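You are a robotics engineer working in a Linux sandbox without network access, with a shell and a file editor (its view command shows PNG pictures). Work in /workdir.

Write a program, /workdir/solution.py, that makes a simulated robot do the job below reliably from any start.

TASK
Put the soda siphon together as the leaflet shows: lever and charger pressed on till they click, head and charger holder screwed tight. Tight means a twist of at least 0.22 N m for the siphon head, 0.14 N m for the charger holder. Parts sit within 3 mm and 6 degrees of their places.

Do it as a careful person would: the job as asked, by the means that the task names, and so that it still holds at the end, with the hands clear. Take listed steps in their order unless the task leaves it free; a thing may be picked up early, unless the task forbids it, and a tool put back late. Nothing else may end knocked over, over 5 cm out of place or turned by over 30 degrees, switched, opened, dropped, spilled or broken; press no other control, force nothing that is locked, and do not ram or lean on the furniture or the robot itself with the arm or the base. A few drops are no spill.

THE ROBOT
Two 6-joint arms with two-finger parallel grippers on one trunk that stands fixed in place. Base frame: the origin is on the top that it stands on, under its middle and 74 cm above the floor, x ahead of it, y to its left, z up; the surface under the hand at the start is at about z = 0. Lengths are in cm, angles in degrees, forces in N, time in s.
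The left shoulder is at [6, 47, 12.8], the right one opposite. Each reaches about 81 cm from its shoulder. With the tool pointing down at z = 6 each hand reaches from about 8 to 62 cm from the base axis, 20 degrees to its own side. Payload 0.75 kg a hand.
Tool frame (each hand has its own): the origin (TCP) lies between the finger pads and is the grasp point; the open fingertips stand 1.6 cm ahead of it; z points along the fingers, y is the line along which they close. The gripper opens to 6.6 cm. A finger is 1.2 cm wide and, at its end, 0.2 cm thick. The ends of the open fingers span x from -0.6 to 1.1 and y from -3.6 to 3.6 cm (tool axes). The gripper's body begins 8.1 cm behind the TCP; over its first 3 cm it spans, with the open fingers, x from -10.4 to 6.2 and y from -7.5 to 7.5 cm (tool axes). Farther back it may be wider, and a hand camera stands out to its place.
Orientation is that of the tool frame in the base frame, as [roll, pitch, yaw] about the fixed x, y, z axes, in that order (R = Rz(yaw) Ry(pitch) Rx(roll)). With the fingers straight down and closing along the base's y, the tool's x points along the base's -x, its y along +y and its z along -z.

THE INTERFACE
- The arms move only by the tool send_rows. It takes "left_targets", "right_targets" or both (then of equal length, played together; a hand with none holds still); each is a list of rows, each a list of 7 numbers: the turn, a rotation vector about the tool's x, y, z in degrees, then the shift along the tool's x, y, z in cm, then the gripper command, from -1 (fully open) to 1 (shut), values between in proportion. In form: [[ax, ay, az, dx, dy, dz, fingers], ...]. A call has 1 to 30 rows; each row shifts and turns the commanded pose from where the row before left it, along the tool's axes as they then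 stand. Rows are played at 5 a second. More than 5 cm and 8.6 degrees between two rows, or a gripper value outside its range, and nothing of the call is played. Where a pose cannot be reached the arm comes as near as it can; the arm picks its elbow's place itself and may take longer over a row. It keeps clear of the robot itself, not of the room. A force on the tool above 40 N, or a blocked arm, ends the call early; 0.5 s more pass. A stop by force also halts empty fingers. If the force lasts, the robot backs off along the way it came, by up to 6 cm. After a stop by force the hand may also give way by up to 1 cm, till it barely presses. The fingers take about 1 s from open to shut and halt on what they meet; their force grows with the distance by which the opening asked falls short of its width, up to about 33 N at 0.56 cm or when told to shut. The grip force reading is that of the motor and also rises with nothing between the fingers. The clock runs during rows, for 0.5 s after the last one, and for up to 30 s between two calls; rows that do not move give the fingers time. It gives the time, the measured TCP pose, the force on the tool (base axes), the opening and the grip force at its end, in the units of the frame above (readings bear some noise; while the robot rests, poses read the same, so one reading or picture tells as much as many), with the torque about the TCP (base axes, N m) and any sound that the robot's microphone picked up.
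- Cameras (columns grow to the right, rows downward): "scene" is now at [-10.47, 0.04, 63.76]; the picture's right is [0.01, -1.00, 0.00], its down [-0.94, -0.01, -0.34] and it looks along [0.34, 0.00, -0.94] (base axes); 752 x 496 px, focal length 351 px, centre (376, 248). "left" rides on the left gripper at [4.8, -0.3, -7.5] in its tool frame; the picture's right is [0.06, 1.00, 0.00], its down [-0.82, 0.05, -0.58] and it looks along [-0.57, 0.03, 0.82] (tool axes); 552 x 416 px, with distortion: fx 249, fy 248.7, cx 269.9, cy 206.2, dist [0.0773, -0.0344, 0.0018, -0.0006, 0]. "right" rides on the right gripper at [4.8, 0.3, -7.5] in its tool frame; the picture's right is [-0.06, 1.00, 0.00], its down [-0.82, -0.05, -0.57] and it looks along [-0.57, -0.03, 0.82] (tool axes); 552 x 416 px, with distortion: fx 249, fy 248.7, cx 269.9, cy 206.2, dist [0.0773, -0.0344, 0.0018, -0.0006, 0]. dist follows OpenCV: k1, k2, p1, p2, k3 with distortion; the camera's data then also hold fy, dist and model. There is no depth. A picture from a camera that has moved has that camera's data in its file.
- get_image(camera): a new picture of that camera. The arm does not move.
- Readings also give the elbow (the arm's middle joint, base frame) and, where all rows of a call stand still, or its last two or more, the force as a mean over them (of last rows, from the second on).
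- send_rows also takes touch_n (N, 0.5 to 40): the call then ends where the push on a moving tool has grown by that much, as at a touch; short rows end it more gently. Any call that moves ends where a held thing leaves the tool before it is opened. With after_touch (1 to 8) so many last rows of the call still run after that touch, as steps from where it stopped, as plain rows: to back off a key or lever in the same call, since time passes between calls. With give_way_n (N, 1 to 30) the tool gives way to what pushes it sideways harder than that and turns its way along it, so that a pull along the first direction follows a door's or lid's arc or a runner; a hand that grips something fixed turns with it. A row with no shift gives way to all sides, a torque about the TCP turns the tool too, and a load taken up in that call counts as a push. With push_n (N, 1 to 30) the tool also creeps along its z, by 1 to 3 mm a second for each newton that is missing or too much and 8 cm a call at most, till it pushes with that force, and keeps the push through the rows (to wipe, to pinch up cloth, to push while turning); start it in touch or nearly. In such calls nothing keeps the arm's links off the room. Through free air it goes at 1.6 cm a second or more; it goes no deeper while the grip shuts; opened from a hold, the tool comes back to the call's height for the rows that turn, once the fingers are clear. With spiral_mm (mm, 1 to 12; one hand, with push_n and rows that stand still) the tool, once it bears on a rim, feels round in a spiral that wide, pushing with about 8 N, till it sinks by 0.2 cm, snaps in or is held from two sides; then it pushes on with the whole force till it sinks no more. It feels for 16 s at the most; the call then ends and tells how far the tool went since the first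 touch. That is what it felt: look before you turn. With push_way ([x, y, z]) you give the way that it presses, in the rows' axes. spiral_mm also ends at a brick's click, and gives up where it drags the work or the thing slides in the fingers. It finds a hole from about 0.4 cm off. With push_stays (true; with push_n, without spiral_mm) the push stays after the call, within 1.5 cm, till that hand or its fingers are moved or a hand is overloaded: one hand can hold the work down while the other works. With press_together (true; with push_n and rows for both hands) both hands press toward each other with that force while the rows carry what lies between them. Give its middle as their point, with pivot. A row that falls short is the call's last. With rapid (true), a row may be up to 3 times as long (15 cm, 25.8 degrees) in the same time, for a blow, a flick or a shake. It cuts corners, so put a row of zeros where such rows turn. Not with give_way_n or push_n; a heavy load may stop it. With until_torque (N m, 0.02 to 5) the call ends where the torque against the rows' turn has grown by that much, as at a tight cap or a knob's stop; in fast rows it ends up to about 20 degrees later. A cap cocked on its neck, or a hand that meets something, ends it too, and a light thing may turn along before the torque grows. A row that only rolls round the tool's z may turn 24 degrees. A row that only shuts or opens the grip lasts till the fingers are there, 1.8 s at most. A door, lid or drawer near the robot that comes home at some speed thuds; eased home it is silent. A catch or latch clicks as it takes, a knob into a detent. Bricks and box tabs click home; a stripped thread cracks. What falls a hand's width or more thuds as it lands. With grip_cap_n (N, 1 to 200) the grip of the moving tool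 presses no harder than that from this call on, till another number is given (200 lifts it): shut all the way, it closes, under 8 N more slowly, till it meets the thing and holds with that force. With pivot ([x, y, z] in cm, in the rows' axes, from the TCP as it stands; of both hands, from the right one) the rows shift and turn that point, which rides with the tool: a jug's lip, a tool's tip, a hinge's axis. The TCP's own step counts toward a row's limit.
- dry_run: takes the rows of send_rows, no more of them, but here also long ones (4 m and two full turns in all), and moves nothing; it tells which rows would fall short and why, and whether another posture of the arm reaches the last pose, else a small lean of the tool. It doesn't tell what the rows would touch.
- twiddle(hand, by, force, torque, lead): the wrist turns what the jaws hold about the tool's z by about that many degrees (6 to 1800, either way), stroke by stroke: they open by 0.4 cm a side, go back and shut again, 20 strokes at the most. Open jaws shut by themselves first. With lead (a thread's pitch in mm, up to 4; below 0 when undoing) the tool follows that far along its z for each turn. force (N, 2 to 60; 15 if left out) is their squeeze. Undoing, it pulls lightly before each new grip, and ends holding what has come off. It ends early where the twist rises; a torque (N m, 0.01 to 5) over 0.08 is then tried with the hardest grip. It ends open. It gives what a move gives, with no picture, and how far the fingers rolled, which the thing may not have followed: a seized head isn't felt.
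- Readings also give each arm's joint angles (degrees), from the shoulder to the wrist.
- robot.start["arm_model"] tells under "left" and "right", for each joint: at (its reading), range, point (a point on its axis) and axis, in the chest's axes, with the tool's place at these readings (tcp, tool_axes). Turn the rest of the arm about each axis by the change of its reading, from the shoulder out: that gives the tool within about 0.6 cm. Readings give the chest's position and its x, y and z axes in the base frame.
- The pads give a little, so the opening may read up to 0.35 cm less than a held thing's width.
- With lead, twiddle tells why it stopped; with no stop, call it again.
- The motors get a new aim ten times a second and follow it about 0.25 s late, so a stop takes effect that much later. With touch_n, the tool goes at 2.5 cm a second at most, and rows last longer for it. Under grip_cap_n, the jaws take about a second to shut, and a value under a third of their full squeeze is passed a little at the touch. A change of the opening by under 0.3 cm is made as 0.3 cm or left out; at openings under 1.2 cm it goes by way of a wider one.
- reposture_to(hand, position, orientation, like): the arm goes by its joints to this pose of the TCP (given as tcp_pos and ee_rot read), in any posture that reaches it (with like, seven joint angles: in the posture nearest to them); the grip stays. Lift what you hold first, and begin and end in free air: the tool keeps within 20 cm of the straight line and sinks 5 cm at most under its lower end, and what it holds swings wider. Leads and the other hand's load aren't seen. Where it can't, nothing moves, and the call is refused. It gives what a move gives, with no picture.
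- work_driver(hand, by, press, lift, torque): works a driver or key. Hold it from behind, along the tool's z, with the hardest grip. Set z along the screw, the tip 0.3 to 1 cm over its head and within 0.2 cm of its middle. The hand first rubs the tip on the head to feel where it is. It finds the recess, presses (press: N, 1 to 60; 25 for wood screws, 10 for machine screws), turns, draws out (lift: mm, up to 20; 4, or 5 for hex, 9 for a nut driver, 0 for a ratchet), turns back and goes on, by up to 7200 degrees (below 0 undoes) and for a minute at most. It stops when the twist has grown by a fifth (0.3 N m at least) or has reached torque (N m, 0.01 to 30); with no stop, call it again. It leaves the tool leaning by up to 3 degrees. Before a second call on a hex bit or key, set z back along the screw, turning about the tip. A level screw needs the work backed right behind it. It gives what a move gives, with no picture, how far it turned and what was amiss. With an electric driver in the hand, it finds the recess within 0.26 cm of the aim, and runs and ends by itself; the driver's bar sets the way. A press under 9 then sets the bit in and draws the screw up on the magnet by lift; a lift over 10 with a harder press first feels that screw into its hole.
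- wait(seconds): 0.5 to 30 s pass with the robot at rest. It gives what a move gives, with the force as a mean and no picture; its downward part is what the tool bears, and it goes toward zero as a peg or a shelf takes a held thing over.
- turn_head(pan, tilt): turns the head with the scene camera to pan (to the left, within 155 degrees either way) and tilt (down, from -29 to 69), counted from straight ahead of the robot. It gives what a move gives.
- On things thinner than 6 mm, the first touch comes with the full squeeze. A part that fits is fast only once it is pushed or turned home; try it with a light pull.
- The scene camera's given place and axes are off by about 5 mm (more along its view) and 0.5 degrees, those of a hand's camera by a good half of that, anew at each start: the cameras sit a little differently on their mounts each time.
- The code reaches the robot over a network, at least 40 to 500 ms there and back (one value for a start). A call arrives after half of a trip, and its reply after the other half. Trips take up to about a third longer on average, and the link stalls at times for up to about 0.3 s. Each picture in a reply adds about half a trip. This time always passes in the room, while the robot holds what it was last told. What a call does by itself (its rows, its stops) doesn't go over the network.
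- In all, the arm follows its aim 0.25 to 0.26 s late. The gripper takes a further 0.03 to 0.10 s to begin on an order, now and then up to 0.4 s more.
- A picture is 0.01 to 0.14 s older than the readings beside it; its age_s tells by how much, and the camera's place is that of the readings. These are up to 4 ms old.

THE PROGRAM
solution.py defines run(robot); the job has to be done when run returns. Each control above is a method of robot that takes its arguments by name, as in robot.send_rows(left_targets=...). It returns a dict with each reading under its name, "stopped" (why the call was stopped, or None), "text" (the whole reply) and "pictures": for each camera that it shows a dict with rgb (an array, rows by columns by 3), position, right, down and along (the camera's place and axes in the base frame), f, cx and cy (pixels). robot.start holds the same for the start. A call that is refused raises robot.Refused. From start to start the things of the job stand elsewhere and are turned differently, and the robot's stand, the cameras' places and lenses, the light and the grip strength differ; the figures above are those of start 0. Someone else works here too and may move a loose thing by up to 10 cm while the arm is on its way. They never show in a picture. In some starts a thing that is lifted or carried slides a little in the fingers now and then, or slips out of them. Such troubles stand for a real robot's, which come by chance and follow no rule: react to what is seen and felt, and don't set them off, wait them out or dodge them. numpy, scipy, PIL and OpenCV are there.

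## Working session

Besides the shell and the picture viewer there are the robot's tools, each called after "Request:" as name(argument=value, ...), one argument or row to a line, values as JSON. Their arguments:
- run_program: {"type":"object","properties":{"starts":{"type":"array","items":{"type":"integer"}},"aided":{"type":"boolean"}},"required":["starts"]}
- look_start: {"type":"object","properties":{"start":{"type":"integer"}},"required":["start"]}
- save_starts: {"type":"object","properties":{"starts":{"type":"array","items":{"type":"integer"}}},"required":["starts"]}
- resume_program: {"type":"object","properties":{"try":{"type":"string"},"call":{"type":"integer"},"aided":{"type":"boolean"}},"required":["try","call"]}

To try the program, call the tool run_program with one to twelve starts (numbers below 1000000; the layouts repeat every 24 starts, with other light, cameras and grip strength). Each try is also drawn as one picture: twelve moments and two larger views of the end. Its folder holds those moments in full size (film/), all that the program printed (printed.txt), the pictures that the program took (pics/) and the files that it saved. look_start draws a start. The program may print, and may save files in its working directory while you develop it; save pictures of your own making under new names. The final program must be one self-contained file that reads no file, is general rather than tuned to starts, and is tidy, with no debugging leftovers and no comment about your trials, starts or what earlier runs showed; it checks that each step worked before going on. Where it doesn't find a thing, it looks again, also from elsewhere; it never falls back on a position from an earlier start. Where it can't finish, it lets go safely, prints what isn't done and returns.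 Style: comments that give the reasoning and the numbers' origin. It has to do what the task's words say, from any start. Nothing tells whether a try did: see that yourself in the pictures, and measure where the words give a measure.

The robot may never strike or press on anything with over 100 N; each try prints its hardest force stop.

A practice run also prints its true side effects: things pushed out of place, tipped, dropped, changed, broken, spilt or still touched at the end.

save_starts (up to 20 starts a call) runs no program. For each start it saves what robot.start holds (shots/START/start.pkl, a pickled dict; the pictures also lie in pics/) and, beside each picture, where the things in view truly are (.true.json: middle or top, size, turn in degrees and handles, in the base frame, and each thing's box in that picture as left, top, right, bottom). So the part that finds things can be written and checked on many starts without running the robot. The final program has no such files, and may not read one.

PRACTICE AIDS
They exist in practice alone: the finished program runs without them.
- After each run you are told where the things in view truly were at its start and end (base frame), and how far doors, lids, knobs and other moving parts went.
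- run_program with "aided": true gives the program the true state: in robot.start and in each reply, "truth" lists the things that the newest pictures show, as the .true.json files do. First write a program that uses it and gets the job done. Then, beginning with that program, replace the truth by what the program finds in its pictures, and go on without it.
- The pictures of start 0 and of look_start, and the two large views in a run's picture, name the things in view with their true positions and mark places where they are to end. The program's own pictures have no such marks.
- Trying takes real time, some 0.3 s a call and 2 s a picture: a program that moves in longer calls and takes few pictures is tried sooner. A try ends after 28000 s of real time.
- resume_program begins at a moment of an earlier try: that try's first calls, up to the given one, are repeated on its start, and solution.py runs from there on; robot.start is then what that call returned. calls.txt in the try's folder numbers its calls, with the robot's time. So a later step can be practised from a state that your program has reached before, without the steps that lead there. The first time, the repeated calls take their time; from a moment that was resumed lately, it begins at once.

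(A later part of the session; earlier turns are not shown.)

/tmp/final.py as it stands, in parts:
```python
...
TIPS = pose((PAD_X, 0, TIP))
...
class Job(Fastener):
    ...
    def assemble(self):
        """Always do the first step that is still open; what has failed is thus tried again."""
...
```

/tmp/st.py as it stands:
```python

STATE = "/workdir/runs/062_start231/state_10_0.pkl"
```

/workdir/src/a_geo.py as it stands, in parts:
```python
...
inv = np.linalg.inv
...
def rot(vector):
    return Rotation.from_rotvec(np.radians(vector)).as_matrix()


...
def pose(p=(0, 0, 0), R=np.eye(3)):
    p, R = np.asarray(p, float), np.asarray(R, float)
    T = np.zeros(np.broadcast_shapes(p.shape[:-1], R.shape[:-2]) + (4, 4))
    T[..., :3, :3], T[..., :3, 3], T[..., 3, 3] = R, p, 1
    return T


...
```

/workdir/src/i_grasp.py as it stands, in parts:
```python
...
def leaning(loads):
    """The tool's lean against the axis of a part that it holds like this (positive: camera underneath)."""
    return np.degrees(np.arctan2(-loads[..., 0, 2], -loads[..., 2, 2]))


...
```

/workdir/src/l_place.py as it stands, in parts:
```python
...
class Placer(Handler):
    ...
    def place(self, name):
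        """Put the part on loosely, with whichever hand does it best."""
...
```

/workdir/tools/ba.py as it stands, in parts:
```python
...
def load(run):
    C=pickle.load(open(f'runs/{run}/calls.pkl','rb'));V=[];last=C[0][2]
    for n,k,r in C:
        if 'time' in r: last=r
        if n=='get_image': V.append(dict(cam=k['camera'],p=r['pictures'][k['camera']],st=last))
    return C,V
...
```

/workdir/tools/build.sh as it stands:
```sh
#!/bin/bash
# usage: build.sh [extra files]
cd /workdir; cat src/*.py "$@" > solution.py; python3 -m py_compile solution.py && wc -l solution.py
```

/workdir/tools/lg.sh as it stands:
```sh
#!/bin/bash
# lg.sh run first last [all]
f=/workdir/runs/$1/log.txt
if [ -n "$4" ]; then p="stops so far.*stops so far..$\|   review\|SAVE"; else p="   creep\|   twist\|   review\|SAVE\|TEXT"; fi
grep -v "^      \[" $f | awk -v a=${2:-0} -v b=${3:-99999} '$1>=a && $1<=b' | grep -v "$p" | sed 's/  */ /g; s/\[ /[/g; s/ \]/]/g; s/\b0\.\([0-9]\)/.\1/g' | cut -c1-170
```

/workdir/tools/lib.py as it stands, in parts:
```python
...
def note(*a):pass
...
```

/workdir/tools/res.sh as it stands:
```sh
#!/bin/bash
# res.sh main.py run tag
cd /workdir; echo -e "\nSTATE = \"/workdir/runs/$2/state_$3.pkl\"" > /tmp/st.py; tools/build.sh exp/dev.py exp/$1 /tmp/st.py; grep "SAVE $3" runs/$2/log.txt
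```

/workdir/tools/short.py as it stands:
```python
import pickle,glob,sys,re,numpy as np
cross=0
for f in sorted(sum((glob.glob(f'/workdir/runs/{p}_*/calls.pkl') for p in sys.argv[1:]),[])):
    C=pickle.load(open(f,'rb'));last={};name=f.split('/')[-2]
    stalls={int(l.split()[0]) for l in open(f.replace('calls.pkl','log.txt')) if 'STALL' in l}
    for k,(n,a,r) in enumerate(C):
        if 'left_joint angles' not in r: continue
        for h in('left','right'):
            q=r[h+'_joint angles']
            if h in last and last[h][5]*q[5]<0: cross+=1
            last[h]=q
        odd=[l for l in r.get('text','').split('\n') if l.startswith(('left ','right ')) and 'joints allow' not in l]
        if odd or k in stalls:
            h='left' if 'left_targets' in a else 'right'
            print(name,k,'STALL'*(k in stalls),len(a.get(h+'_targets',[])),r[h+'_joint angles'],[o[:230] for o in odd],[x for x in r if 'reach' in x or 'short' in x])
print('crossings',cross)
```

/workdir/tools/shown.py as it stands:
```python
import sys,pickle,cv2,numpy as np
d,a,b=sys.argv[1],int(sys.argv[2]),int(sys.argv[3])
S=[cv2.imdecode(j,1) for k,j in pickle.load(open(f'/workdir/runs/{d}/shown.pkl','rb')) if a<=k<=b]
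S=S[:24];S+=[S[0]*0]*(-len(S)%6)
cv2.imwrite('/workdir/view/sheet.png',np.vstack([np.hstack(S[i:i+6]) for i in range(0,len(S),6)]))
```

Request:
resume_program(
  try="062_start231",
  call=134,
)

```text
start 231: the program ran to its end; ended at 388 s after 47 calls; force stops 0; side effects: none; picture: runs/063_start231/film.png
truly, at the start (base frame, cm): soda siphon bottle middle [1.0, 10.7, 7.7], turned -118.0 degrees; neck tube middle [21.3, -7.0, 2.4], turned -40.0 degrees; dip tube middle [1.2, -20.3, 8.2], turned 88.0 degrees; gasket middle [9.2, 11.2, 0.4], turned -92.0 degrees; siphon head middle [14.2, 29.0, 2.8], turned -172.0 degrees; siphon lever middle [15.3, 11.5, 0.9], turned -150.0 degrees; soda charger middle [7.0, -11.9, 0.9], turned -73.0 degrees; charger holder middle [2.6, 32.4, 1.4], turned 122.0 degrees
truly, at the end (base frame, cm): soda siphon bottle middle [0.6, 16.7, 7.7], turned -118.0 degrees; neck tube middle [0.6, 16.7, 13.2], turned -87.0 degrees; dip tube middle [0.6, 16.7, 9.6], turned 25.0 degrees; gasket middle [9.2, 11.2, 0.4], turned -92.0 degrees; siphon head middle [14.2, 29.0, 2.8], turned -172.0 degrees; siphon lever middle [15.3, 11.5, 0.9], turned -150.0 degrees; soda charger middle [7.0, -11.9, 0.9], turned -73.0 degrees; charger holder middle [2.6, 32.4, 1.4], turned 122.0 degrees; drying block middle [1.2, -20.3, 1.5], turned 88.0 degrees
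```

```bash
cd /workdir && tools/lg.sh 063_start231; python3 tools/shown.py 063_start231 150 175
```

```text
134 take dip tube 11.03 left [92.65 35.97 49.26 6.73 56.28 -12.01] [-.61 -0. -.79] (0, 0, 14.7)
137 sighted dip tube .62 [-.08 -.21 -.08 0. 0. 0.]
139 sighted dip tube .67 [-.05 -.15 -.08 0. -0. 0.]
139 sighted dip tube .64 [.01 .03 -.01 0. -0. 0.]
146 grip dip tube .86 17.90
148 in hand dip tube .55 .55 .55 [.01 .03 -.01 -.25 .47 .22] [.16 .05 -.04 -.17 1. .2]
150 in hand dip tube .29 .15 .21 [.12 -.06 -.13 .27 .55 -.23] [1.53 .06 -1.54 -.1 7.53 .05]
150 vantages [[-5.0, 2.5, -5.0], [-5.0, -2.5, -5.0]] [100.97 98.7]
152 in hand dip tube .31 .24 .33 [.15 -.08 -.2 .34 .62 -.28] [1.17 .05 -1.19 -.11 5.52 .05]
154 in hand dip tube .26 .21 .28 [.05 .01 -.03 -.02 .27 .02] [1.56 0. -1.49 .05 7.87 -.08]
155 sighted neck tube .74 [.1 .01 -.03 -0. 0. -0.]
161 from aside 3 .83 .73 [-.07 -0. -.23] [.19 -.1 .32] -.19 [.25 1.07 -.06]
170 lowered dip tube [0. 0.] 12.60 [.11 -.12] [.12 .39 .16]
171 in hand dip tube .17 .18 .24 [.07 .15 -.2 -.17 .59 .11] [1. -.04 -1.07 .15 4.77 -.2]
175 lowered dip tube [0. 0.] .08 [.05 -.15] [.22 .07 .4]
179 seated dip tube .40 [-.02 .03 .17 -.11 .59 0.]
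```

View /workdir/view/sheet.png

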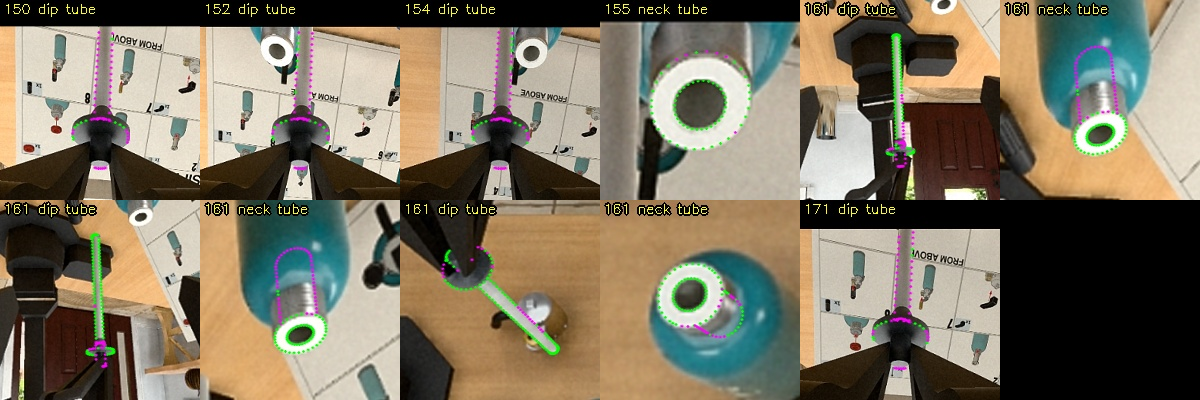

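```bash
cd /workdir && cat > exp/m17.py <<'EOF'


def main(robot):
    job = load(robot, STATE)
    take = job.take
    def spoiled(name, plan):
        arm = take(name, plan)
        T = TIPS @ pose(R=rot((5 if int(STATE.split("start")[1][:3]) % 2 else -5) * Y)) @ inv(TIPS) @ arm.load[1]
        note("spoiled", leaning(arm.load[1]), leaning(T))
        arm.load, arm.glimpses = (name, T), [T]
        return arm
    job.take = spoiled
    job.place("dip tube")
EOF
tools/res.sh m17.py 062_start231 10_0
```

```text
2497 solution.py
134 SAVE 10_0
```

Request:
resume_program(
  try="062_start231",
  call=134,
)

```text
start 231: the program ran to its end; ended at 387 s after 46 calls; force stops 0; side effects: none; picture: runs/064_start231/film.png
truly, at the start (base frame, cm): soda siphon bottle middle [1.0, 10.7, 7.7], turned -118.0 degrees; neck tube middle [21.3, -7.0, 2.4], turned -40.0 degrees; dip tube middle [1.2, -20.3, 8.2], turned 88.0 degrees; gasket middle [9.2, 11.2, 0.4], turned -92.0 degrees; siphon head middle [14.2, 29.0, 2.8], turned -172.0 degrees; siphon lever middle [15.3, 11.5, 0.9], turned -150.0 degrees; soda charger middle [7.0, -11.9, 0.9], turned -73.0 degrees; charger holder middle [2.6, 32.4, 1.4], turned 122.0 degrees
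truly, at the end (base frame, cm): soda siphon bottle middle [0.6, 16.7, 7.7], turned -118.0 degrees; neck tube middle [0.6, 16.7, 13.2], turned -86.0 degrees; dip tube middle [0.5, 16.7, 9.6], turned 14.0 degrees; gasket middle [9.2, 11.2, 0.4], turned -92.0 degrees; siphon head middle [14.2, 29.0, 2.8], turned -172.0 degrees; siphon lever middle [15.3, 11.5, 0.9], turned -150.0 degrees; soda charger middle [7.0, -11.9, 0.9], turned -73.0 degrees; charger holder middle [2.6, 32.4, 1.4], turned 122.0 degrees; drying block middle [1.2, -20.3, 1.5], turned 88.0 degrees
```

```bash
cd /workdir && tools/lg.sh 064_start231 | grep -v "in hand\|sighted"; tools/res.sh m17.py 058_start216 10_0
```

```text
134 take dip tube 11.03 left [92.65 35.97 49.26 6.73 56.28 -12.01] [-.61 -0. -.79] (0, 0, 14.7)
146 grip dip tube .86 22.80
148 spoiled 39.06 44.06
150 vantages [[-7.5, 2.5, -5.0], [-5.0, -2.5, -5.0]] [78.58 82.74]
161 from aside 3 .81 .74 [-.01 -.02 -.11] [-1.02 .02 .14] 1.02 [.69 5.52 -.01]
170 lowered dip tube [0. 0.] 12.52 [.1 .02] [-.25 .21 -.17]
174 lowered dip tube [0. 0.] .22 [.09 -.06] [-.01 .3 -.16]
178 seated dip tube .48 [.03 -.01 -.08 -.07 -2.09 -0.]
2497 solution.py
144 SAVE 10_0
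```

Request:
resume_program(
  try="058_start216",
  call=144,
)

```text
start 216: the program ran to its end; ended at 394 s after 13 calls; force stops 0; side effects: siphon dip is still touched; picture: runs/065_start216/film.png
truly, at the start (base frame, cm): soda siphon bottle middle [13.5, -25.1, 7.7], turned -128.0 degrees; neck tube middle [-3.1, 17.4, 2.4], turned 15.0 degrees; dip tube middle [13.0, 26.0, 8.2], turned -90.0 degrees; gasket middle [11.2, 7.7, 0.4], turned 19.0 degrees; siphon head middle [10.7, -7.2, 2.8], turned 72.0 degrees; siphon lever middle [-9.0, -7.1, 0.9], turned 155.0 degrees; soda charger middle [21.5, 22.4, 0.9], turned -135.0 degrees; charger holder middle [20.2, 6.7, 1.4], turned -153.0 degrees; leaflet middle [38.7, -4.8, 13.3], turned -88.0 degrees; leaflet middle [60.1, 1.0, 13.3], turned 90.0 degrees; drying block middle [13.0, 26.0, 1.5], turned -90.0 degrees
truly, at the end (base frame, cm): soda siphon bottle middle [21.3, -9.9, 7.7], turned -128.0 degrees; neck tube middle [21.4, -9.8, 13.2], turned -41.0 degrees; dip tube middle [12.9, 25.9, 12.0], turned -90.0 degrees; gasket middle [11.2, 7.7, 0.4], turned 19.0 degrees; siphon head middle [10.7, -7.2, 2.8], turned 72.0 degrees; siphon lever middle [-9.0, -7.1, 0.9], turned 155.0 degrees; soda charger middle [21.5, 22.4, 0.9], turned -135.0 degrees; charger holder middle [20.2, 6.7, 1.4], turned -153.0 degrees; drying block middle [13.0, 26.0, 1.5], turned -90.0 degrees; leaflet middle [38.7, -4.8, 13.3], turned -88.0 degrees
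oal = self.line_up(arm, name)
  File "solution.py", line 2067, in line_up
    goal, base = self.carry(arm, on_seat(name, self.things)), STEPS[name].base
                 ~~~~~~~~~~^^^^^^^^^^^^^^^^^^^^^^^^^^^^^^^^^
  File "solution.py", line 1833, in carry
    raise Setback(f"the {name} cannot be put there the way it is held")
<run_path>.Setback: the dip tube cannot be put there the way it is held
```

```bash
cd /workdir && tools/lg.sh 065_start216 | grep -v "in hand\|sighted"; tools/res.sh m17.py 058_start209 10_0
```

```text
144 take dip tube 11.11 left [60.72 -61.75 143.55 10.77 61.64 -16.09] [-.61 -0. -.79] (0, 0, 14.7)
155 grip dip tube .89 20.30
157 spoiled 37.99 32.99
157 Traceback (most recent call last):
2497 solution.py
122 SAVE 10_0
```

Request:
resume_program(
  try="058_start209",
  call=122,
)

```text
start 209: the program ran to its end; ended at 358 s after 41 calls; force stops 0; side effects: none; picture: runs/066_start209/film.png
truly, at the start (base frame, cm): soda siphon bottle middle [19.8, -25.0, 7.7], turned 11.0 degrees; neck tube middle [24.1, 20.6, 2.4], turned 47.0 degrees; dip tube middle [14.2, 16.7, 8.2], turned -101.0 degrees; gasket middle [9.9, -10.2, 0.4], turned -170.0 degrees; siphon head middle [22.0, -5.1, 2.8], turned -59.0 degrees; siphon lever middle [-1.3, -14.2, 0.9], turned -31.0 degrees; soda charger middle [24.6, -15.5, 0.9], turned 100.0 degrees; charger holder middle [8.1, -19.4, 1.4], turned -121.0 degrees; leaflet middle [40.8, 1.5, 13.3], turned -91.0 degrees
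truly, at the end (base frame, cm): soda siphon bottle middle [19.8, -25.0, 7.7], turned 11.0 degrees; neck tube middle [19.8, -25.1, 13.2], turned -7.0 degrees; dip tube middle [19.7, -25.0, 9.6], turned -132.0 degrees; gasket middle [9.9, -10.2, 0.4], turned -170.0 degrees; siphon head middle [22.0, -5.1, 2.8], turned -59.0 degrees; siphon lever middle [-1.3, -14.2, 0.9], turned -31.0 degrees; soda charger middle [24.6, -15.5, 0.9], turned 100.0 degrees; charger holder middle [8.1, -19.4, 1.4], turned -121.0 degrees; drying block middle [14.2, 16.7, 1.5], turned -101.0 degrees
```

```bash
cd /workdir && tools/lg.sh 066_start209 | grep -v "in hand\|sighted"; tools/res.sh m17.py 058_start212 10_0
```

```text
122 take dip tube 9.62 right [81.42 33.32 48.95 3.97 66.14 -6.41] [-.5 -0. -.87] (0, 0, 14.7)
134 grip dip tube .86 22.60
136 spoiled 30.88 35.88
138 vantages [[-2.5, 5.0, -5.0], [-5.0, -2.5, -2.5]] [103.02 101.97]
144 from aside 1 .66 .73 [.02 .09 -.02] [.74 .96 .12] 1.20 [3.7 -2.43 -.05]
153 lowered dip tube [0. 0.] 12.53 [.03 -.06] [.27 .18 -.1]
158 lowered dip tube [0. 0.] .16 [.06 .04] [.03 .05 -.18]
162 seated dip tube .72 [.01 .06 .17 .47 -.42 0.]
2497 solution.py
 98 SAVE 10_0
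```

Request:
resume_program(
  try="058_start212",
  call=98,
)

```text
start 212: the program ran to its end; ended at 321 s after 46 calls; force stops 0; side effects: none; picture: runs/067_start212/film.png
truly, at the start (base frame, cm): soda siphon bottle middle [6.3, -17.6, 7.7], turned 145.0 degrees; neck tube middle [-2.2, 16.7, 2.4], turned 37.0 degrees; dip tube middle [14.0, 17.0, 8.2], turned -78.0 degrees; gasket middle [-5.9, 22.8, 0.4], turned 66.0 degrees; siphon head middle [20.8, -3.8, 2.8], turned 139.0 degrees; siphon lever middle [-9.0, -9.0, 0.9], turned -171.0 degrees; soda charger middle [11.4, -3.0, 0.9], turned 130.0 degrees; charger holder middle [18.9, -25.6, 1.4], turned -95.0 degrees; leaflet middle [38.5, -8.1, 13.3], turned -89.0 degrees; leaflet middle [60.1, -9.0, 13.3], turned 90.0 degrees; drying block middle [14.0, 17.0, 1.5], turned -78.0 degrees
truly, at the end (base frame, cm): soda siphon bottle middle [6.3, -17.5, 7.7], turned 145.0 degrees; neck tube middle [6.3, -17.6, 13.2], turned 12.0 degrees; dip tube middle [6.3, -17.7, 9.6], turned -61.0 degrees; gasket middle [-5.9, 22.8, 0.4], turned 66.0 degrees; siphon head middle [20.8, -3.8, 2.8], turned 139.0 degrees; siphon lever middle [-9.0, -9.0, 0.9], turned -171.0 degrees; soda charger middle [11.4, -3.0, 0.9], turned 130.0 degrees; charger holder middle [18.9, -25.6, 1.4], turned -95.0 degrees; drying block middle [14.0, 17.0, 1.5], turned -78.0 degrees; leaflet middle [38.5, -8.1, 13.3], turned -89.0 degrees
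```

```bash
cd /workdir && tools/lg.sh 067_start212 | grep -v "in hand\|sighted"; tools/res.sh m17.py 058_start215 10_0
```

```text
 98 take dip tube 9.72 right [83.33 33.75 47.77 -2. 69.71 10.93] [-.5 0. -.87] (0, 0, 14.7)
110 grip dip tube .89 20.50
112 spoiled 31.59 26.59
114 vantages [[-2.5, 2.5, -5.0], [-2.5, -2.5, -5.0]] [122.11 124.29]
125 from aside 2 .72 .60 [-.01 .06 -.04] [.06 .71 .16] .71 [2.94 -.11 .02]
134 lowered dip tube [0. 0.] 12.57 [-.05 -.01] [-.09 .04 -.07]
139 lowered dip tube [0. 0.] .18 [-.04 -.05] [-.1 .05 .57]
143 seated dip tube .42 [0. .03 .16 .89 .11 -0.]
2497 solution.py
125 SAVE 10_0
```

Request:
resume_program(
  try="058_start215",
  call=125,
)

```text
start 215: the program ran to its end; ended at 305 s after 17 calls; force stops 0; side effects: siphon dip is still touched; picture: runs/068_start215/film.png
truly, at the start (base frame, cm): soda siphon bottle middle [10.8, -30.3, 7.7], turned 10.0 degrees; neck tube middle [25.0, 26.8, 2.4], turned 49.0 degrees; dip tube middle [7.5, 16.5, 8.2], turned -108.0 degrees; gasket middle [21.3, 10.6, 0.4], turned -123.0 degrees; siphon head middle [20.2, -2.9, 2.8], turned 57.0 degrees; siphon lever middle [27.0, -27.8, 0.9], turned -160.0 degrees; soda charger middle [18.0, -20.1, 0.9], turned 111.0 degrees; charger holder middle [9.4, -7.6, 1.4], turned 140.0 degrees; leaflet middle [42.9, -4.0, 13.3], turned -88.0 degrees
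truly, at the end (base frame, cm): soda siphon bottle middle [10.8, -30.2, 7.7], turned 10.0 degrees; neck tube middle [10.9, -30.3, 13.2], turned 17.0 degrees; dip tube middle [11.1, -29.9, 26.1], turned -124.0 degrees; gasket middle [21.3, 10.6, 0.4], turned -123.0 degrees; siphon head middle [20.2, -2.9, 2.8], turned 57.0 degrees; siphon lever middle [27.0, -27.8, 0.9], turned -160.0 degrees; soda charger middle [18.0, -20.1, 0.9], turned 111.0 degrees; charger holder middle [9.4, -7.6, 1.4], turned 140.0 degrees; drying block middle [7.5, 16.5, 1.5], turned -108.0 degrees
   job.place("dip tube")
    ~~~~~~~~~^^^^^^^^^^^^
  File "solution.py", line 2163, in place
    goal = self.line_up(arm, name)
  File "solution.py", line 2074, in line_up
    self.confirm("bottle", views, 0.25)
    ~~~~~~~~~~~~^^^^^^^^^^^^^^^^^^^^^^^
  File "solution.py", line 1551, in confirm
    raise Setback(f"the {name} is not where it was")
<run_path>.Setback: the bottle is not where it was
```

```bash
cd /workdir && tools/lg.sh 068_start215 | grep -v "in hand\|sighted"
```

```text
125 take dip tube 9.37 right [89.23 31.76 52.15 -.58 64.9 .79] [-.5 0. -.87] (0, 0, 14.7)
137 grip dip tube .86 22.70
139 spoiled 31.39 36.39
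141 vantages [[-7.5, -5.0, -5.0], [-7.5, -5.0, -5.0]] [0. 0.]
142 Traceback (most recent call last):
```

```bash
cd /workdir && cat > exp/m18.py <<'EOF'


def main(robot):
    job = load(robot, STATE)
    take = job.take
    def only_bottle(name, plan):
        if name != "bottle":
            raise ValueError("enough")
        return take(name, plan)
    job.take = only_bottle
    try:
        job.assemble()
    except ValueError:
        pass
EOF
tools/res.sh m18.py 062_start225 11_0
```

```text
2498 solution.py
 55 SAVE 11_0
```

Request:
resume_program(
  try="062_start225",
  call=55,
)

```text
start 225: the program ran to its end; ended at 166 s after 1 calls; force stops 0; side effects: none; picture: runs/069_start225/film.png
truly, at the start (base frame, cm): soda siphon bottle middle [19.2, 24.2, 7.7], turned 2.0 degrees; neck tube middle [-13.3, -20.4, 2.4], turned 72.0 degrees; dip tube middle [-0.2, -21.1, 8.2], turned 88.0 degrees; gasket middle [8.4, -22.1, 0.4], turned -16.0 degrees; siphon head middle [8.3, 23.3, 2.8], turned 58.0 degrees; siphon lever middle [-2.6, 31.2, 0.9], turned -48.0 degrees; soda charger middle [1.7, 11.4, 0.9], turned 127.0 degrees; charger holder middle [11.4, -0.5, 1.4], turned 75.0 degrees
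truly, at the end (base frame, cm): soda siphon bottle middle [19.2, 24.2, 7.7], turned 2.0 degrees; neck tube middle [-13.3, -20.4, 2.4], turned 72.0 degrees; dip tube middle [-0.2, -21.1, 8.2], turned 88.0 degrees; gasket middle [8.4, -22.1, 0.4], turned -16.0 degrees; siphon head middle [8.3, 23.3, 2.8], turned 58.0 degrees; siphon lever middle [-2.6, 31.2, 0.9], turned -48.0 degrees; soda charger middle [1.7, 11.4, 0.9], turned 127.0 degrees; charger holder middle [11.4, -0.5, 1.4], turned 75.0 degrees
other")} for a in job.arms]), open(f"state_{tag}.pkl", "wb"))
    ~~~~~~~~~~~^^^^^^^^^^^^^^^^^^^^^^^^^^^^^^^^^^^^^^^^^^^^^^^^^^^^^^^^^^^^^^^^^^^^^^^^^^^^^^^^^^^^^^^^^^^^^^^^^^^^^^^^^^^^^^^^^^^^^^^^^^^^^^^^^^^^^^^^^^^^^^^^^^^^^^^^^^^^^^^^^^^^^^^^^^^^^^^^^^^^^^^^^^^^^^^^^^^^^^^^^^^^^^^^^^^^^^^^^^^^^^^^^^^^^^^^^^^^^^^^^^^^^^^^^^^^^^^
AttributeError: Can't get local object 'main.<locals>.only_bottle'
```

```bash
cd /workdir && tools/lg.sh 069_start225; grep SAVE runs/062_start230/log.txt
```

```text
 56 Traceback (most recent call last):
 55 SAVE 11_0
141 SAVE 10_0
179 SAVE 9_0
217 SAVE 8_0
256 SAVE 8_1
318 SAVE 8_2
358 SAVE 7_0
480 SAVE 6_0
519 SAVE 5_0
536 SAVE 4_0
575 SAVE 3_0
599 SAVE 2_0
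639 SAVE 1_0
```

```bash
cd /workdir && cat > exp/m18.py <<'EOF'


def main(robot):
    job = load(robot, STATE)
    take = Job.take
    def only_bottle(self, name, plan):
        if name != "bottle":
            raise ValueError("enough")
        return take(self, name, plan)
    Job.take = only_bottle
    try:
        job.assemble()
    except ValueError:
        pass
EOF
tools/res.sh m18.py 062_start225 11_0
```

```text
2498 solution.py
 55 SAVE 11_0
```

Request:
resume_program(
  try="062_start225",
  call=55,
)

```text
start 225: the program ran to its end; ended at 304 s after 58 calls; force stops 0; side effects: none; picture: runs/070_start225/film.png
truly, at the start (base frame, cm): soda siphon bottle middle [19.2, 24.2, 7.7], turned 2.0 degrees; neck tube middle [-13.3, -20.4, 2.4], turned 72.0 degrees; dip tube middle [-0.2, -21.1, 8.2], turned 88.0 degrees; gasket middle [8.4, -22.1, 0.4], turned -16.0 degrees; siphon head middle [8.3, 23.3, 2.8], turned 58.0 degrees; siphon lever middle [-2.6, 31.2, 0.9], turned -48.0 degrees; soda charger middle [1.7, 11.4, 0.9], turned 127.0 degrees; charger holder middle [11.4, -0.5, 1.4], turned 75.0 degrees
truly, at the end (base frame, cm): soda siphon bottle middle [7.0, -8.3, 7.7], turned -24.0 degrees; neck tube middle [-13.3, -20.4, 2.4], turned 72.0 degrees; dip tube middle [-0.2, -21.1, 8.2], turned 88.0 degrees; gasket middle [8.4, -22.1, 0.4], turned -16.0 degrees; siphon head middle [8.3, 23.3, 2.8], turned 58.0 degrees; siphon lever middle [-2.6, 31.2, 0.9], turned -48.0 degrees; soda charger middle [1.7, 11.4, 0.9], turned 127.0 degrees; charger holder middle [11.4, -0.5, 1.4], turned 75.0 degrees
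```

```bash
cd /workdir && tools/lg.sh 070_start225; tools/res.sh m18.py 062_start230 8_0
```

```text
 56 STEP place neck tube 133.80
 56 outlook 
 56 move bottle 38.87 [7.2 -8.4 0.]
 56 take bottle 1.05 left [60.75 -31.52 126.96 -2.67 70.09 1.] [-.26 -0. -.97] (0, 0, 10.2)
 58 sighted bottle .79 [.03 -.03 -.02 -0. 0. 0.]
 60 sighted bottle .67 [-.01 -.01 .02 -0. 0. -0.]
 60 sighted bottle .73 [0. .01 -0. -0. 0. -0.]
 80 grip bottle 6.15 33.40
 81 lane 48
111 sighted bottle .79 [-.01 -.15 -.03 0. 0. -0.]
2498 solution.py
217 SAVE 8_0
```

Request:
resume_program(
  try="062_start230",
  call=217,
)

```text
start 230: the program ran to its end; ended at 603 s after 87 calls; force stops 0; side effects: none; picture: runs/071_start230/film.png
truly, at the start (base frame, cm): soda siphon bottle middle [6.8, -11.9, 7.7], turned 108.0 degrees; neck tube middle [11.6, 26.6, 2.4], turned 96.0 degrees; dip tube middle [21.5, 11.8, 8.2], turned -94.0 degrees; gasket middle [1.8, 19.2, 0.4], turned 145.0 degrees; siphon head middle [24.9, -9.8, 2.8], turned 17.0 degrees; siphon lever middle [15.2, -29.6, 0.9], turned -113.0 degrees; soda charger middle [4.3, -20.9, 0.9], turned 71.0 degrees; charger holder middle [22.4, -19.8, 1.4], turned -3.0 degrees; leaflet middle [43.9, -11.7, 13.3], turned -90.0 degrees
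truly, at the end (base frame, cm): soda siphon bottle middle [12.0, -7.0, 7.7], turned 65.0 degrees; neck tube middle [12.0, -7.0, 13.2], turned 88.0 degrees; dip tube middle [12.0, -7.0, 9.6], turned -119.0 degrees; gasket middle [12.1, -7.0, 16.3], turned 167.0 degrees; siphon head middle [24.9, -9.8, 2.8], turned 17.0 degrees; siphon lever middle [15.2, -29.6, 0.9], turned -113.0 degrees; soda charger middle [4.3, -20.9, 0.9], turned 71.0 degrees; charger holder middle [22.4, -19.8, 1.4], turned -3.0 degrees; leaflet middle [43.9, -11.7, 13.3], turned -90.0 degrees; drying block middle [21.5, 11.8, 1.5], turned -94.0 degrees
Setback: the bottle had to be set down on the way
```

```bash
cd /workdir && tools/lg.sh 071_start230
```

```text
218 STEP place head 420.30
218 outlook 
218 move bottle 18.43 [12. -7.2 0.]
218 take bottle .87 left [82.81 6.04 89.13 .41 77.77 -7.88] [-.13 -0. -.99] (0, 0, 10.2)
220 sighted gasket .84 [-.04 .03 -.03 0. 0. -0.]
222 sighted gasket .83 [-0. -.01 -.02 0. 0. -0.]
222 sighted gasket .85 [.01 -.03 -.03 0. 0. -0.]
242 grip bottle 6.16 32.80
243 lane 17
244 slid 6.02
248 plumb .59 [0. .03 0.] [10.67 3.44 .21] [10.71 2.88 0.]
252 sighted gasket .78 [.01 .28 .06 0. -0. 0.]
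253 SETBACK the bottle had to be set down on the way
254 STEP place head 501.20
254 outlook 
254 move bottle 19.55 [12. -7.2 0.]
254 take bottle .84 right [83.04 27.02 57.58 3.77 91.49 -43.92] [-.08 0. -1.] (0, 0, 10.2)
257 sighted gasket .70 [.02 -.1 .05 -0. -0. 0.]
259 sighted gasket .77 [.01 .02 -.01 -0. -0. 0.]
259 sighted gasket .74 [-.01 -0. -.01 -0. -0. 0.]
279 grip bottle 6.13 33.40
280 lane 14
303 sighted gasket .76 [.01 .12 .08 -0. -0. 0.]
```

```bash
cd /workdir && tools/build.sh exp/dev.py && rm -rf bak/src_072 && cp -r src bak/src_072
```

```text
2482 solution.py
```

Request:
run_program(
  starts=[232,233,234,235,236,237,238,239,240,241,242,243],
)

```text
start 232: the program ran to its end; ended at 1419 s after 716 calls; force stops 0; side effects: none; picture: runs/072_start232/film.png
truly, at the start (base frame, cm): soda siphon bottle middle [9.4, -15.3, 7.7], turned -77.0 degrees; neck tube middle [8.5, 26.3, 2.4], turned 29.0 degrees; dip tube middle [25.2, 22.6, 8.2], turned -91.0 degrees; gasket middle [15.3, 29.6, 0.4], turned 69.0 degrees; siphon head middle [8.5, -27.1, 2.8], turned -74.0 degrees; siphon lever middle [12.8, 9.2, 0.9], turned -89.0 degrees; soda charger middle [17.2, 19.8, 0.9], turned -172.0 degrees; charger holder middle [12.5, -1.8, 1.4], turned 67.0 degrees; leaflet middle [43.1, 6.3, 13.3], turned -89.0 degrees; drying block middle [25.2, 22.6, 1.5], turned -91.0 degrees; leaflet middle [65.1, 6.0, 13.3], turned 90.0 degrees
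truly, at the end (base frame, cm): soda siphon bottle middle [27.7, 7.5, 7.7], turned -94.0 degrees; siphon head middle [27.9, 5.2, 17.0], turned -28.0 degrees; siphon lever middle [28.7, 9.5, 19.7], turned -28.0 degrees; charger holder middle [30.7, 5.9, 21.5], turned -59.0 degrees; drying block middle [25.2, 22.6, 1.5], turned -91.0 degrees
Setback: the fingers missed the gasket
Setback: the charger has not clicked
The siphon is put together.

start 233: the program ran to its end; ended at 1338 s after 627 calls; force stops 0; side effects: none; picture: runs/072_start233/film.png
truly, at the start (base frame, cm): soda siphon bottle middle [19.8, -25.0, 7.7], turned 11.0 degrees; neck tube middle [24.1, 20.6, 2.4], turned 47.0 degrees; dip tube middle [14.2, 16.7, 8.2], turned -101.0 degrees; gasket middle [9.9, -10.2, 0.4], turned -170.0 degrees; siphon head middle [22.0, -5.1, 2.8], turned -59.0 degrees; siphon lever middle [-1.3, -14.2, 0.9], turned -31.0 degrees; soda charger middle [24.6, -15.5, 0.9], turned 100.0 degrees; charger holder middle [8.1, -19.4, 1.4], turned -121.0 degrees
truly, at the end (base frame, cm): soda siphon bottle middle [19.6, -25.0, 7.7], turned 6.0 degrees; siphon head middle [17.8, -26.4, 17.0], turned -86.0 degrees; siphon lever middle [21.9, -24.8, 19.8], turned -86.0 degrees; charger holder middle [19.9, -28.4, 21.6], turned -175.0 degrees; drying block middle [14.2, 16.7, 1.5], turned -101.0 degrees
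The siphon is put together.

start 234: the program ran to its end; ended at 1933 s after 740 calls; force stops 0; side effects: none; picture: runs/072_start234/film.png
truly, at the start (base frame, cm): soda siphon bottle middle [14.8, 28.3, 7.7], turned -180.0 degrees; neck tube middle [12.2, 1.2, 2.4], turned -33.0 degrees; dip tube middle [0.7, 17.8, 8.2], turned -63.0 degrees; gasket middle [-5.0, -11.8, 0.4], turned -75.0 degrees; siphon head middle [1.0, -23.5, 2.8], turned 51.0 degrees; soda charger middle [9.9, -9.7, 0.9], turned 138.0 degrees; charger holder middle [-15.7, -16.7, 1.4], turned 158.0 degrees
truly, at the end (base frame, cm): soda siphon bottle middle [13.7, 18.4, 7.7], turned 165.0 degrees; siphon head middle [15.1, 16.6, 17.0], turned 7.0 degrees; siphon lever middle [13.4, 20.6, 19.7], turned 6.0 degrees; charger holder middle [17.0, 18.7, 21.5], turned -128.0 degrees; leaflet middle [27.5, -8.8, 13.3], turned -90.0 degrees
Setback: the gasket is not where it was
Setback: the left arm has fallen short
The siphon is put together.

start 235: the program ran to its end; ended at 1749 s after 796 calls; force stops 0; side effects: none; picture: runs/072_start235/film.png
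truly, at the start (base frame, cm): soda siphon bottle middle [27.9, 30.8, 7.7], turned 21.0 degrees; neck tube middle [11.0, 0.0, 2.4], turned -161.0 degrees; dip tube middle [10.7, 26.4, 8.2], turned -91.0 degrees; gasket middle [-14.1, 19.9, 0.4], turned -38.0 degrees; siphon head middle [2.8, -29.0, 2.8], turned -82.0 degrees; siphon lever middle [6.8, -11.5, 0.9], turned -154.0 degrees; soda charger middle [9.7, 13.3, 0.9], turned -170.0 degrees; charger holder middle [-5.2, -10.4, 1.4], turned 122.0 degrees; drying block middle [10.7, 26.4, 1.5], turned -91.0 degrees
truly, at the end (base frame, cm): soda siphon bottle middle [14.6, -10.0, 7.7], turned 7.0 degrees; siphon head middle [13.2, -8.3, 17.0], turned -173.0 degrees; siphon lever middle [14.9, -12.3, 19.7], turned -174.0 degrees; charger holder middle [11.3, -10.4, 21.5], turned -173.0 degrees; drying block middle [10.7, 26.4, 1.5], turned -91.0 degrees
Setback: the neck tube is not where it was
Setback: the left arm was stopped: stopped in row 7 (left hand): the held thing left the tool; the commanded pose is now the measured one
Setback: the neck tube is not where it was
The siphon is put together.

start 236: the program ran to its end; ended at 1333 s after 625 calls; force stops 0; side effects: none; picture: runs/072_start236/film.png
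truly, at the start (base frame, cm): soda siphon bottle middle [6.3, -17.6, 7.7], turned 145.0 degrees; neck tube middle [-2.2, 16.7, 2.4], turned 37.0 degrees; dip tube middle [14.0, 17.0, 8.2], turned -78.0 degrees; gasket middle [-5.9, 22.8, 0.4], turned 66.0 degrees; siphon head middle [20.8, -3.8, 2.8], turned 139.0 degrees; siphon lever middle [-9.0, -9.0, 0.9], turned -171.0 degrees; soda charger middle [11.4, -3.0, 0.9], turned 130.0 degrees; charger holder middle [18.9, -25.6, 1.4], turned -95.0 degrees; leaflet middle [38.5, -8.1, 13.3], turned -89.0 degrees; leaflet middle [60.1, -9.0, 13.3], turned 90.0 degrees
truly, at the end (base frame, cm): soda siphon bottle middle [6.2, -18.1, 7.7], turned 145.0 degrees; siphon head middle [8.5, -18.3, 17.0], turned 50.0 degrees; siphon lever middle [4.5, -16.6, 19.7], turned 50.0 degrees; soda charger middle [8.4, -15.5, 21.2], turned -20.0 degrees; charger holder middle [8.4, -15.5, 21.5], turned -57.0 degrees; drying block middle [14.0, 17.0, 1.5], turned -78.0 degrees; leaflet middle [38.5, -8.1, 13.3], turned -89.0 degrees
The siphon is put together.

start 237: the program ran to its end; ended at 1766 s after 764 calls; force stops 0; side effects: none; picture: runs/072_start237/film.png
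truly, at the start (base frame, cm): soda siphon bottle middle [15.2, -6.6, 7.7], turned -155.0 degrees; neck tube middle [11.4, 18.2, 2.4], turned 126.0 degrees; dip tube middle [24.9, 22.5, 8.2], turned -82.0 degrees; gasket middle [-0.7, 33.9, 0.4], turned 48.0 degrees; siphon head middle [4.3, -23.7, 2.8], turned -143.0 degrees; siphon lever middle [25.6, -7.5, 0.9], turned -160.0 degrees; soda charger middle [10.4, 33.9, 0.9], turned -20.0 degrees; charger holder middle [10.5, 9.7, 1.4], turned 17.0 degrees; leaflet middle [42.5, 5.9, 13.3], turned -92.0 degrees; drying block middle [24.9, 22.5, 1.5], turned -82.0 degrees; leaflet middle [65.1, 6.0, 13.3], turned 90.0 degrees
truly, at the end (base frame, cm): soda siphon bottle middle [19.2, 9.2, 7.7], turned -120.0 degrees; siphon head middle [21.2, 8.1, 17.0], turned 26.0 degrees; siphon lever middle [18.2, 11.3, 19.7], turned 26.0 degrees; charger holder middle [22.2, 10.7, 21.5], turned 83.0 degrees; drying block middle [24.9, 22.5, 1.5], turned -82.0 degrees
Setback: the head is not where it was
The siphon is put together.

start 238: the program ran to its end; ended at 1475 s after 687 calls; force stops 0; side effects: none; picture: runs/072_start238/film.png
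truly, at the start (base frame, cm): soda siphon bottle middle [24.9, -10.7, 7.7], turned -111.0 degrees; neck tube middle [-0.5, 15.2, 2.4], turned 94.0 degrees; dip tube middle [16.5, 28.6, 8.2], turned -94.0 degrees; gasket middle [20.3, 44.5, 0.4], turned -95.0 degrees; siphon head middle [15.4, -27.7, 2.8], turned -174.0 degrees; siphon lever middle [10.3, 6.8, 0.9], turned -170.0 degrees; soda charger middle [16.7, 12.2, 0.9], turned 159.0 degrees; charger holder middle [14.7, -2.1, 1.4], turned -130.0 degrees; leaflet middle [41.3, 2.5, 13.3], turned -88.0 degrees; drying block middle [16.5, 28.6, 1.5], turned -94.0 degrees; leaflet middle [65.1, 6.0, 13.3], turned 90.0 degrees
truly, at the end (base frame, cm): soda siphon bottle middle [25.4, 15.0, 7.7], turned -125.0 degrees; siphon head middle [26.7, 13.1, 17.0], turned 2.0 degrees; siphon lever middle [25.3, 17.2, 19.7], turned 2.0 degrees; charger holder middle [28.8, 15.1, 21.5], turned -159.0 degrees; drying block middle [16.5, 28.6, 1.5], turned -94.0 degrees
The siphon is put together.

start 239: the program ran to its end; ended at 1472 s after 681 calls; force stops 0; side effects: none; picture: runs/072_start239/film.png
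truly, at the start (base frame, cm): soda siphon bottle middle [10.8, -30.3, 7.7], turned 10.0 degrees; neck tube middle [25.0, 26.8, 2.4], turned 49.0 degrees; dip tube middle [7.5, 16.5, 8.2], turned -108.0 degrees; gasket middle [21.3, 10.6, 0.4], turned -123.0 degrees; siphon head middle [20.2, -2.9, 2.8], turned 57.0 degrees; siphon lever middle [27.0, -27.8, 0.9], turned -160.0 degrees; soda charger middle [18.0, -20.1, 0.9], turned 111.0 degrees; charger holder middle [9.4, -7.6, 1.4], turned 140.0 degrees; leaflet middle [42.9, -4.0, 13.3], turned -88.0 degrees
truly, at the end (base frame, cm): soda siphon bottle middle [10.6, -30.8, 7.7], turned 12.0 degrees; siphon head middle [9.9, -33.0, 17.0], turned -52.0 degrees; siphon lever middle [12.4, -29.5, 19.7], turned -52.0 degrees; charger holder middle [12.7, -33.5, 21.5], turned -156.0 degrees; drying block middle [7.5, 16.5, 1.5], turned -108.0 degrees
Setback: the bottle is not where it was
The siphon is put together.

start 240: the program ran to its end; ended at 1485 s after 699 calls; force stops 0; side effects: none; picture: runs/072_start240/film.png
truly, at the start (base frame, cm): soda siphon bottle middle [13.5, -25.1, 7.7], turned -128.0 degrees; neck tube middle [-3.1, 17.4, 2.4], turned 15.0 degrees; dip tube middle [13.0, 26.0, 8.2], turned -90.0 degrees; gasket middle [11.2, 7.7, 0.4], turned 19.0 degrees; siphon head middle [10.7, -7.2, 2.8], turned 72.0 degrees; siphon lever middle [-9.0, -7.1, 0.9], turned 155.0 degrees; soda charger middle [21.5, 22.4, 0.9], turned -135.0 degrees; charger holder middle [20.2, 6.7, 1.4], turned -153.0 degrees; leaflet middle [38.7, -4.9, 13.3], turned -88.0 degrees; leaflet middle [60.1, 1.0, 13.3], turned 90.0 degrees; drying block middle [13.0, 26.0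, 1.5], turned -90.0 degrees
truly, at the end (base frame, cm): soda siphon bottle middle [22.9, -10.2, 7.7], turned -127.0 degrees; siphon head middle [23.2, -12.4, 17.0], turned -25.0 degrees; siphon lever middle [23.8, -8.1, 19.7], turned -25.0 degrees; charger holder middle [25.9, -11.6, 21.5], turned 129.0 degrees; drying block middle [13.0, 26.0, 1.5], turned -90.0 degrees
Setback: the lever is not where it was
The siphon is put together.

start 241: the program ran to its end; ended at 1526 s after 623 calls; force stops 0; side effects: none; picture: runs/072_start241/film.png
truly, at the start (base frame, cm): soda siphon bottle middle [20.0, 7.6, 7.7], turned 100.0 degrees; neck tube middle [0.9, 10.4, 2.4], turned 170.0 degrees; dip tube middle [20.8, 33.2, 8.2], turned -115.0 degrees; gasket middle [2.4, 24.6, 0.4], turned -137.0 degrees; siphon head middle [17.6, -8.5, 2.8], turned 12.0 degrees; siphon lever middle [12.0, -24.3, 0.9], turned -79.0 degrees; soda charger middle [22.1, 20.0, 0.9], turned -176.0 degrees; charger holder middle [3.8, -13.0, 1.4], turned -66.0 degrees; drying block middle [20.8, 33.2, 1.5], turned -115.0 degrees
truly, at the end (base frame, cm): soda siphon bottle middle [20.1, 7.9, 7.7], turned 97.0 degrees; siphon head middle [18.2, 6.6, 17.0], turned -91.0 degrees; siphon lever middle [22.4, 7.9, 19.7], turned -90.0 degrees; charger holder middle [20.1, 4.5, 21.5], turned 15.0 degrees; drying block middle [20.8, 33.2, 1.5], turned -115.0 degrees
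The siphon is put together.

start 242: the program ran to its end; ended at 1422 s after 683 calls; force stops 0; side effects: none; picture: runs/072_start242/film.png
truly, at the start (base frame, cm): soda siphon bottle middle [14.2, 0.7, 7.7], turned 154.0 degrees; neck tube middle [1.2, 12.9, 2.4], turned 155.0 degrees; dip tube middle [9.7, 25.9, 8.2], turned -79.0 degrees; gasket middle [-1.5, 30.6, 0.4], turned 103.0 degrees; siphon head middle [22.6, 11.6, 2.8], turned 158.0 degrees; siphon lever middle [24.2, -11.6, 0.9], turned -140.0 degrees; soda charger middle [26.6, 37.7, 0.9], turned -140.0 degrees; charger holder middle [-0.3, -29.5, 1.4], turned -170.0 degrees; drying block middle [9.7, 25.9, 1.5], turned -79.0 degrees
truly, at the end (base frame, cm): soda siphon bottle middle [12.7, 11.3, 7.7], turned 150.0 degrees; siphon head middle [14.9, 10.9, 17.0], turned 46.0 degrees; siphon lever middle [11.0, 12.9, 19.7], turned 48.0 degrees; charger holder middle [15.1, 13.8, 21.5], turned -60.0 degrees; drying block middle [9.7, 25.9, 1.5], turned -79.0 degrees
Setback: the gasket is not where it was
The siphon is put together.

start 243: the program ran to its end; ended at 1386 s after 693 calls; force stops 0; side effects: none; picture: runs/072_start243/film.png
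truly, at the start (base frame, cm): soda siphon bottle middle [32.3, 24.8, 7.7], turned -67.0 degrees; neck tube middle [0.7, 23.1, 2.4], turned -118.0 degrees; dip tube middle [18.6, 24.6, 8.2], turned -108.0 degrees; gasket middle [3.1, -7.2, 0.4], turned -175.0 degrees; siphon head middle [24.2, -15.8, 2.8], turned -14.0 degrees; siphon lever middle [17.5, -28.5, 0.9], turned 33.0 degrees; soda charger middle [12.5, 7.4, 0.9], turned 38.0 degrees; charger holder middle [19.3, -5.6, 1.4], turned 156.0 degrees; drying block middle [18.6, 24.6, 1.5], turned -108.0 degrees
truly, at the end (base frame, cm): soda siphon bottle middle [3.1, -14.3, 7.7], turned -140.0 degrees; siphon head middle [1.3, -15.6, 17.0], turned -88.0 degrees; siphon lever middle [5.4, -14.3, 19.7], turned -88.0 degrees; charger holder middle [3.2, -17.7, 21.5], turned -158.0 degrees; drying block middle [18.6, 24.6, 1.5], turned -108.0 degrees
The siphon is put together.
```

```bash
cd /workdir; python3 tools/short.py 072; for s in 232 234 235 239; do echo == $s; tools/lg.sh 072_start$s | grep -B4 -A3 "SETBACK" | cut -c1-150; done; grep -h "from aside" runs/072_*/log.txt
```

```text
072_start234 214  30 [88.2, -30.2, 0.0, 49.7, 25.9, 76.2, -37.7] ["left hand out of reach, approached as far as the arm can: row 18 (row 18: the arm can't take that pose from this posture; short by 0.7 cm and 1.0 degrees)"] ['left hand out of reach, approached as far as the arm can']
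072_start235 566  30 [62.8, -18.3, 0.0, 138.9, 3.0, -1.0, -14.2] ["left hand out of reach, approached as far as the arm can: row 10 (row 10: the arm can't take that pose from this posture; short by 2.8 cm and 5.0 degrees)"] ['left hand out of reach, approached as far as the arm can']
072_start238 684  30 [59.3, 2.7, 0.0, 106.0, -1.8, -0.3, 0.9] ["right hand out of reach, approached as far as the arm can: row 22 (row 22: the arm can't take that pose from this posture; short by 3.2 cm and 5.0 degrees)"] ['right hand out of reach, approached as far as the arm can']
072_start242 544  30 [53.7, -2.3, 0.0, 114.6, -21.8, -0.5, 11.5] ["right hand out of reach, approached as far as the arm can: row 15 (row 15: the arm can't take that pose from this posture; short by 1.8 cm and 3.0 degrees)"] ['right hand out of reach, approached as far as the arm can']
072_start243 494 STALL 4 [71.1, 60.4, 0.0, 54.5, 94.8, 89.2, -115.4] [] []
072_start243 546 STALL 9 [65.0, 59.3, 0.0, 53.8, 92.5, 94.7, -115.2] [] []
crossings 60
== 232
197 sighted gasket .86 [.02 -.02 -0. 0. 0. -0.]
199 sighted gasket .81 [-.01 .03 .04 0. 0. 0.]
199 sighted gasket .84 [0. -.01 -.03 0. 0. -0.]
205 grip gasket 3.39 5.70
205 SETBACK the fingers missed the gasket
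219 find gasket .93 [15.16 29.84 0.] [0. 0. 1.]
219 STEP place gasket 413.40
219 take gasket 1.64 left [59.15 -20.02 141.91 3.05 59.75 32.67] [.05 0. -1.] (0, 0, .45)
--
546 push 22 22.22 [-.1, -1.1, 27.9] [30.79 6.2 23.36] []
547 push 24 23.61 [-1.4, 2.1, 25.3] [30.77 6.2 23.26] []
548 push 26 24.39 [-1.7, 4.4, 25.7] [30.76 6.2 23.03] []
549 push 28 24.73 [-5.6, 9.1, 21.1] [30.78 6.17 22.55] []
553 SETBACK the charger has not clicked
567 retrace .48 [-0. -.06 .03]
567 turned [.42 .42 .17 .16 .17 .18 .16 .16 .17 .16 .17 .16 .15 .16 .14 .14 .14 .15 .13 .14 .15 .18 .21 .43]
567 seated charger .74 [-0. -.05 .48 1.6 -.69 0.]
== 234
177 STEP place gasket 419.60
177 take gasket 4.44 left [113.91 51.56 44.76 -30.1 80.44 87.94] [-.5 0. -.87] (0, 0, .45)
181 sighted gasket .79 [-.03 -.02 0. 0. 0. 0.]
183 sighted gasket .00 [0. 0. 0. 0. 0. 0.]
183 SETBACK the gasket is not where it was
195 find gasket .91 [-11.97 -12.86 .1] [-0. -0. 1.]
195 STEP place gasket 498.30
195 take gasket 3.32 left [115.01 41.92 61.4 -22.17 58.09 54.43] [-.46 -0. -.89] (0, 0, .45)
--
200 sighted gasket .74 [.07 -.16 -.15 -0. 0. 0.]
210 grip gasket 2.58 5.40
212 in hand gasket .79 .79 .79 [-.06 .02 .03 -.07 -1.14 .03] [-.04 0. .09 -.1 -.56 .04]
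214 SHORT [88.19 -30.3 49.73 25.88 76.28 -37.68] [77.71 -28.73 123.32 -1.39 57.58 3.64]
214 SETBACK the left arm has fallen short
218 in hand gasket .83 .79 .79 [0. 0. -.01 -0. .07 -0.] [-.03 0. .08 -.06 -.62 .02]
231 sighted gasket .84 [-.11 .07 .01 0. -0. -0.]
234 STEP place gasket 602.30
== 235
 55 STEP place neck tube 108.90
 55 outlook 
 55 take neck tube 2.92 left [83.02 24.63 78.19 .75 78.21 112.05] [-0. -0. -1.] (0, 0, 4.7)
 58 sighted neck tube .00 [0. 0. 0. 0. 0. 0.]
 58 SETBACK the neck tube is not where it was
 71 find neck tube .60 [19.17 1.16 .99] [-1. -.05 .08]
 71 STEP place neck tube 212.80
 71 relay neck tube 19.44 [2.39 16.8 1.01]
--
 76 sighted neck tube .43 [.01 0. .03 0. -0. -.07]
 76 sighted neck tube .54 [-.01 -0. -.02 0. -0. .04]
 82 grip neck tube 2.66 22.50
 84 in hand neck tube .26 .24 .36 [.02 .06 -.12 .1 .95 .58] [0. -0. -.04 .02 .68 .03]
 85 SETBACK the left arm was stopped: stopped in row 7 (left hand): the held thing left the tool; the commanded pose is now the measured one
 99 find neck tube .65 [18.48 -4.11 .99] [.35 .93 .08]
 99 STEP place neck tube 308.70
 99 relay neck tube 17.77 [12. -4.8 0.]
--
126 grip neck tube 1.89 16.30
128 in hand neck tube .48 .45 .47 [-.01 -.01 .08 .02 -1.26 -.08] [-.14 -.04 .19 .42 -6.68 -.91]
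130 in hand neck tube .27 .02 .17 [.03 0. -.04 -.02 .79 .05] [.24 -0. -.46 .01 -.34 -.03]
144 sighted neck tube .14 [-.47 -.16 .18 0. 0. 0.]
144 SETBACK the neck tube is not where it was
156 find neck tube .87 [12.03 -4.61 -.03] [0. -0. 1.]
156 STEP place neck tube 443.90
156 take neck tube 3.13 left [81.9 34.14 62.33 1.76 84.08 112.96] [.02 -0. -1.] (0, 0, 4.7)
== 239
138 vantages [[-2.5, 2.5, -2.5], [-2.5, -2.5, -2.5]] [48.4 26.78]
140 in hand dip tube .65 .67 .66 [.01 -.01 -0. .02 .06 -.02] [.53 -.01 -.47 .04 3.55 -.02]
142 in hand dip tube .64 .67 .62 [.02 -0. 0. -.01 .09 .01] [.85 -.03 -.59 .07 4.72 -.05]
143 sighted neck tube .00 [0. 0. 0. 0. 0. 0.]
143 SETBACK the bottle is not where it was
152 retrace .68 [-.01 -.07 .03]
152 sighted neck tube .76 [-.11 .15 -.12 -0. 0. -0.]
152 STEP place dip tube 343.10
145 from aside 1 0.76 0.71 [-0.    0.13 -0.01] [ 0.87  1.   -0.04] 1.30 [ 4.7  -3.72  0.06]
123 from aside 2 0.82 0.78 [-0.02  0.12 -0.07] [-0.03 -0.1   0.19] -0.10 [-1.05  0.37 -0.03]
160 from aside 1 0.74 0.74 [ 0.03  0.49 -0.12] [ 0.1  -0.43  0.18] -0.43 [-0.74 -0.59 -0.03]
171 from aside 3 0.67 0.45 [ 0.07 -0.14 -0.2 ] [0.06 0.07 0.18] -0.05 [ 0.79 -0.21  0.11]
```

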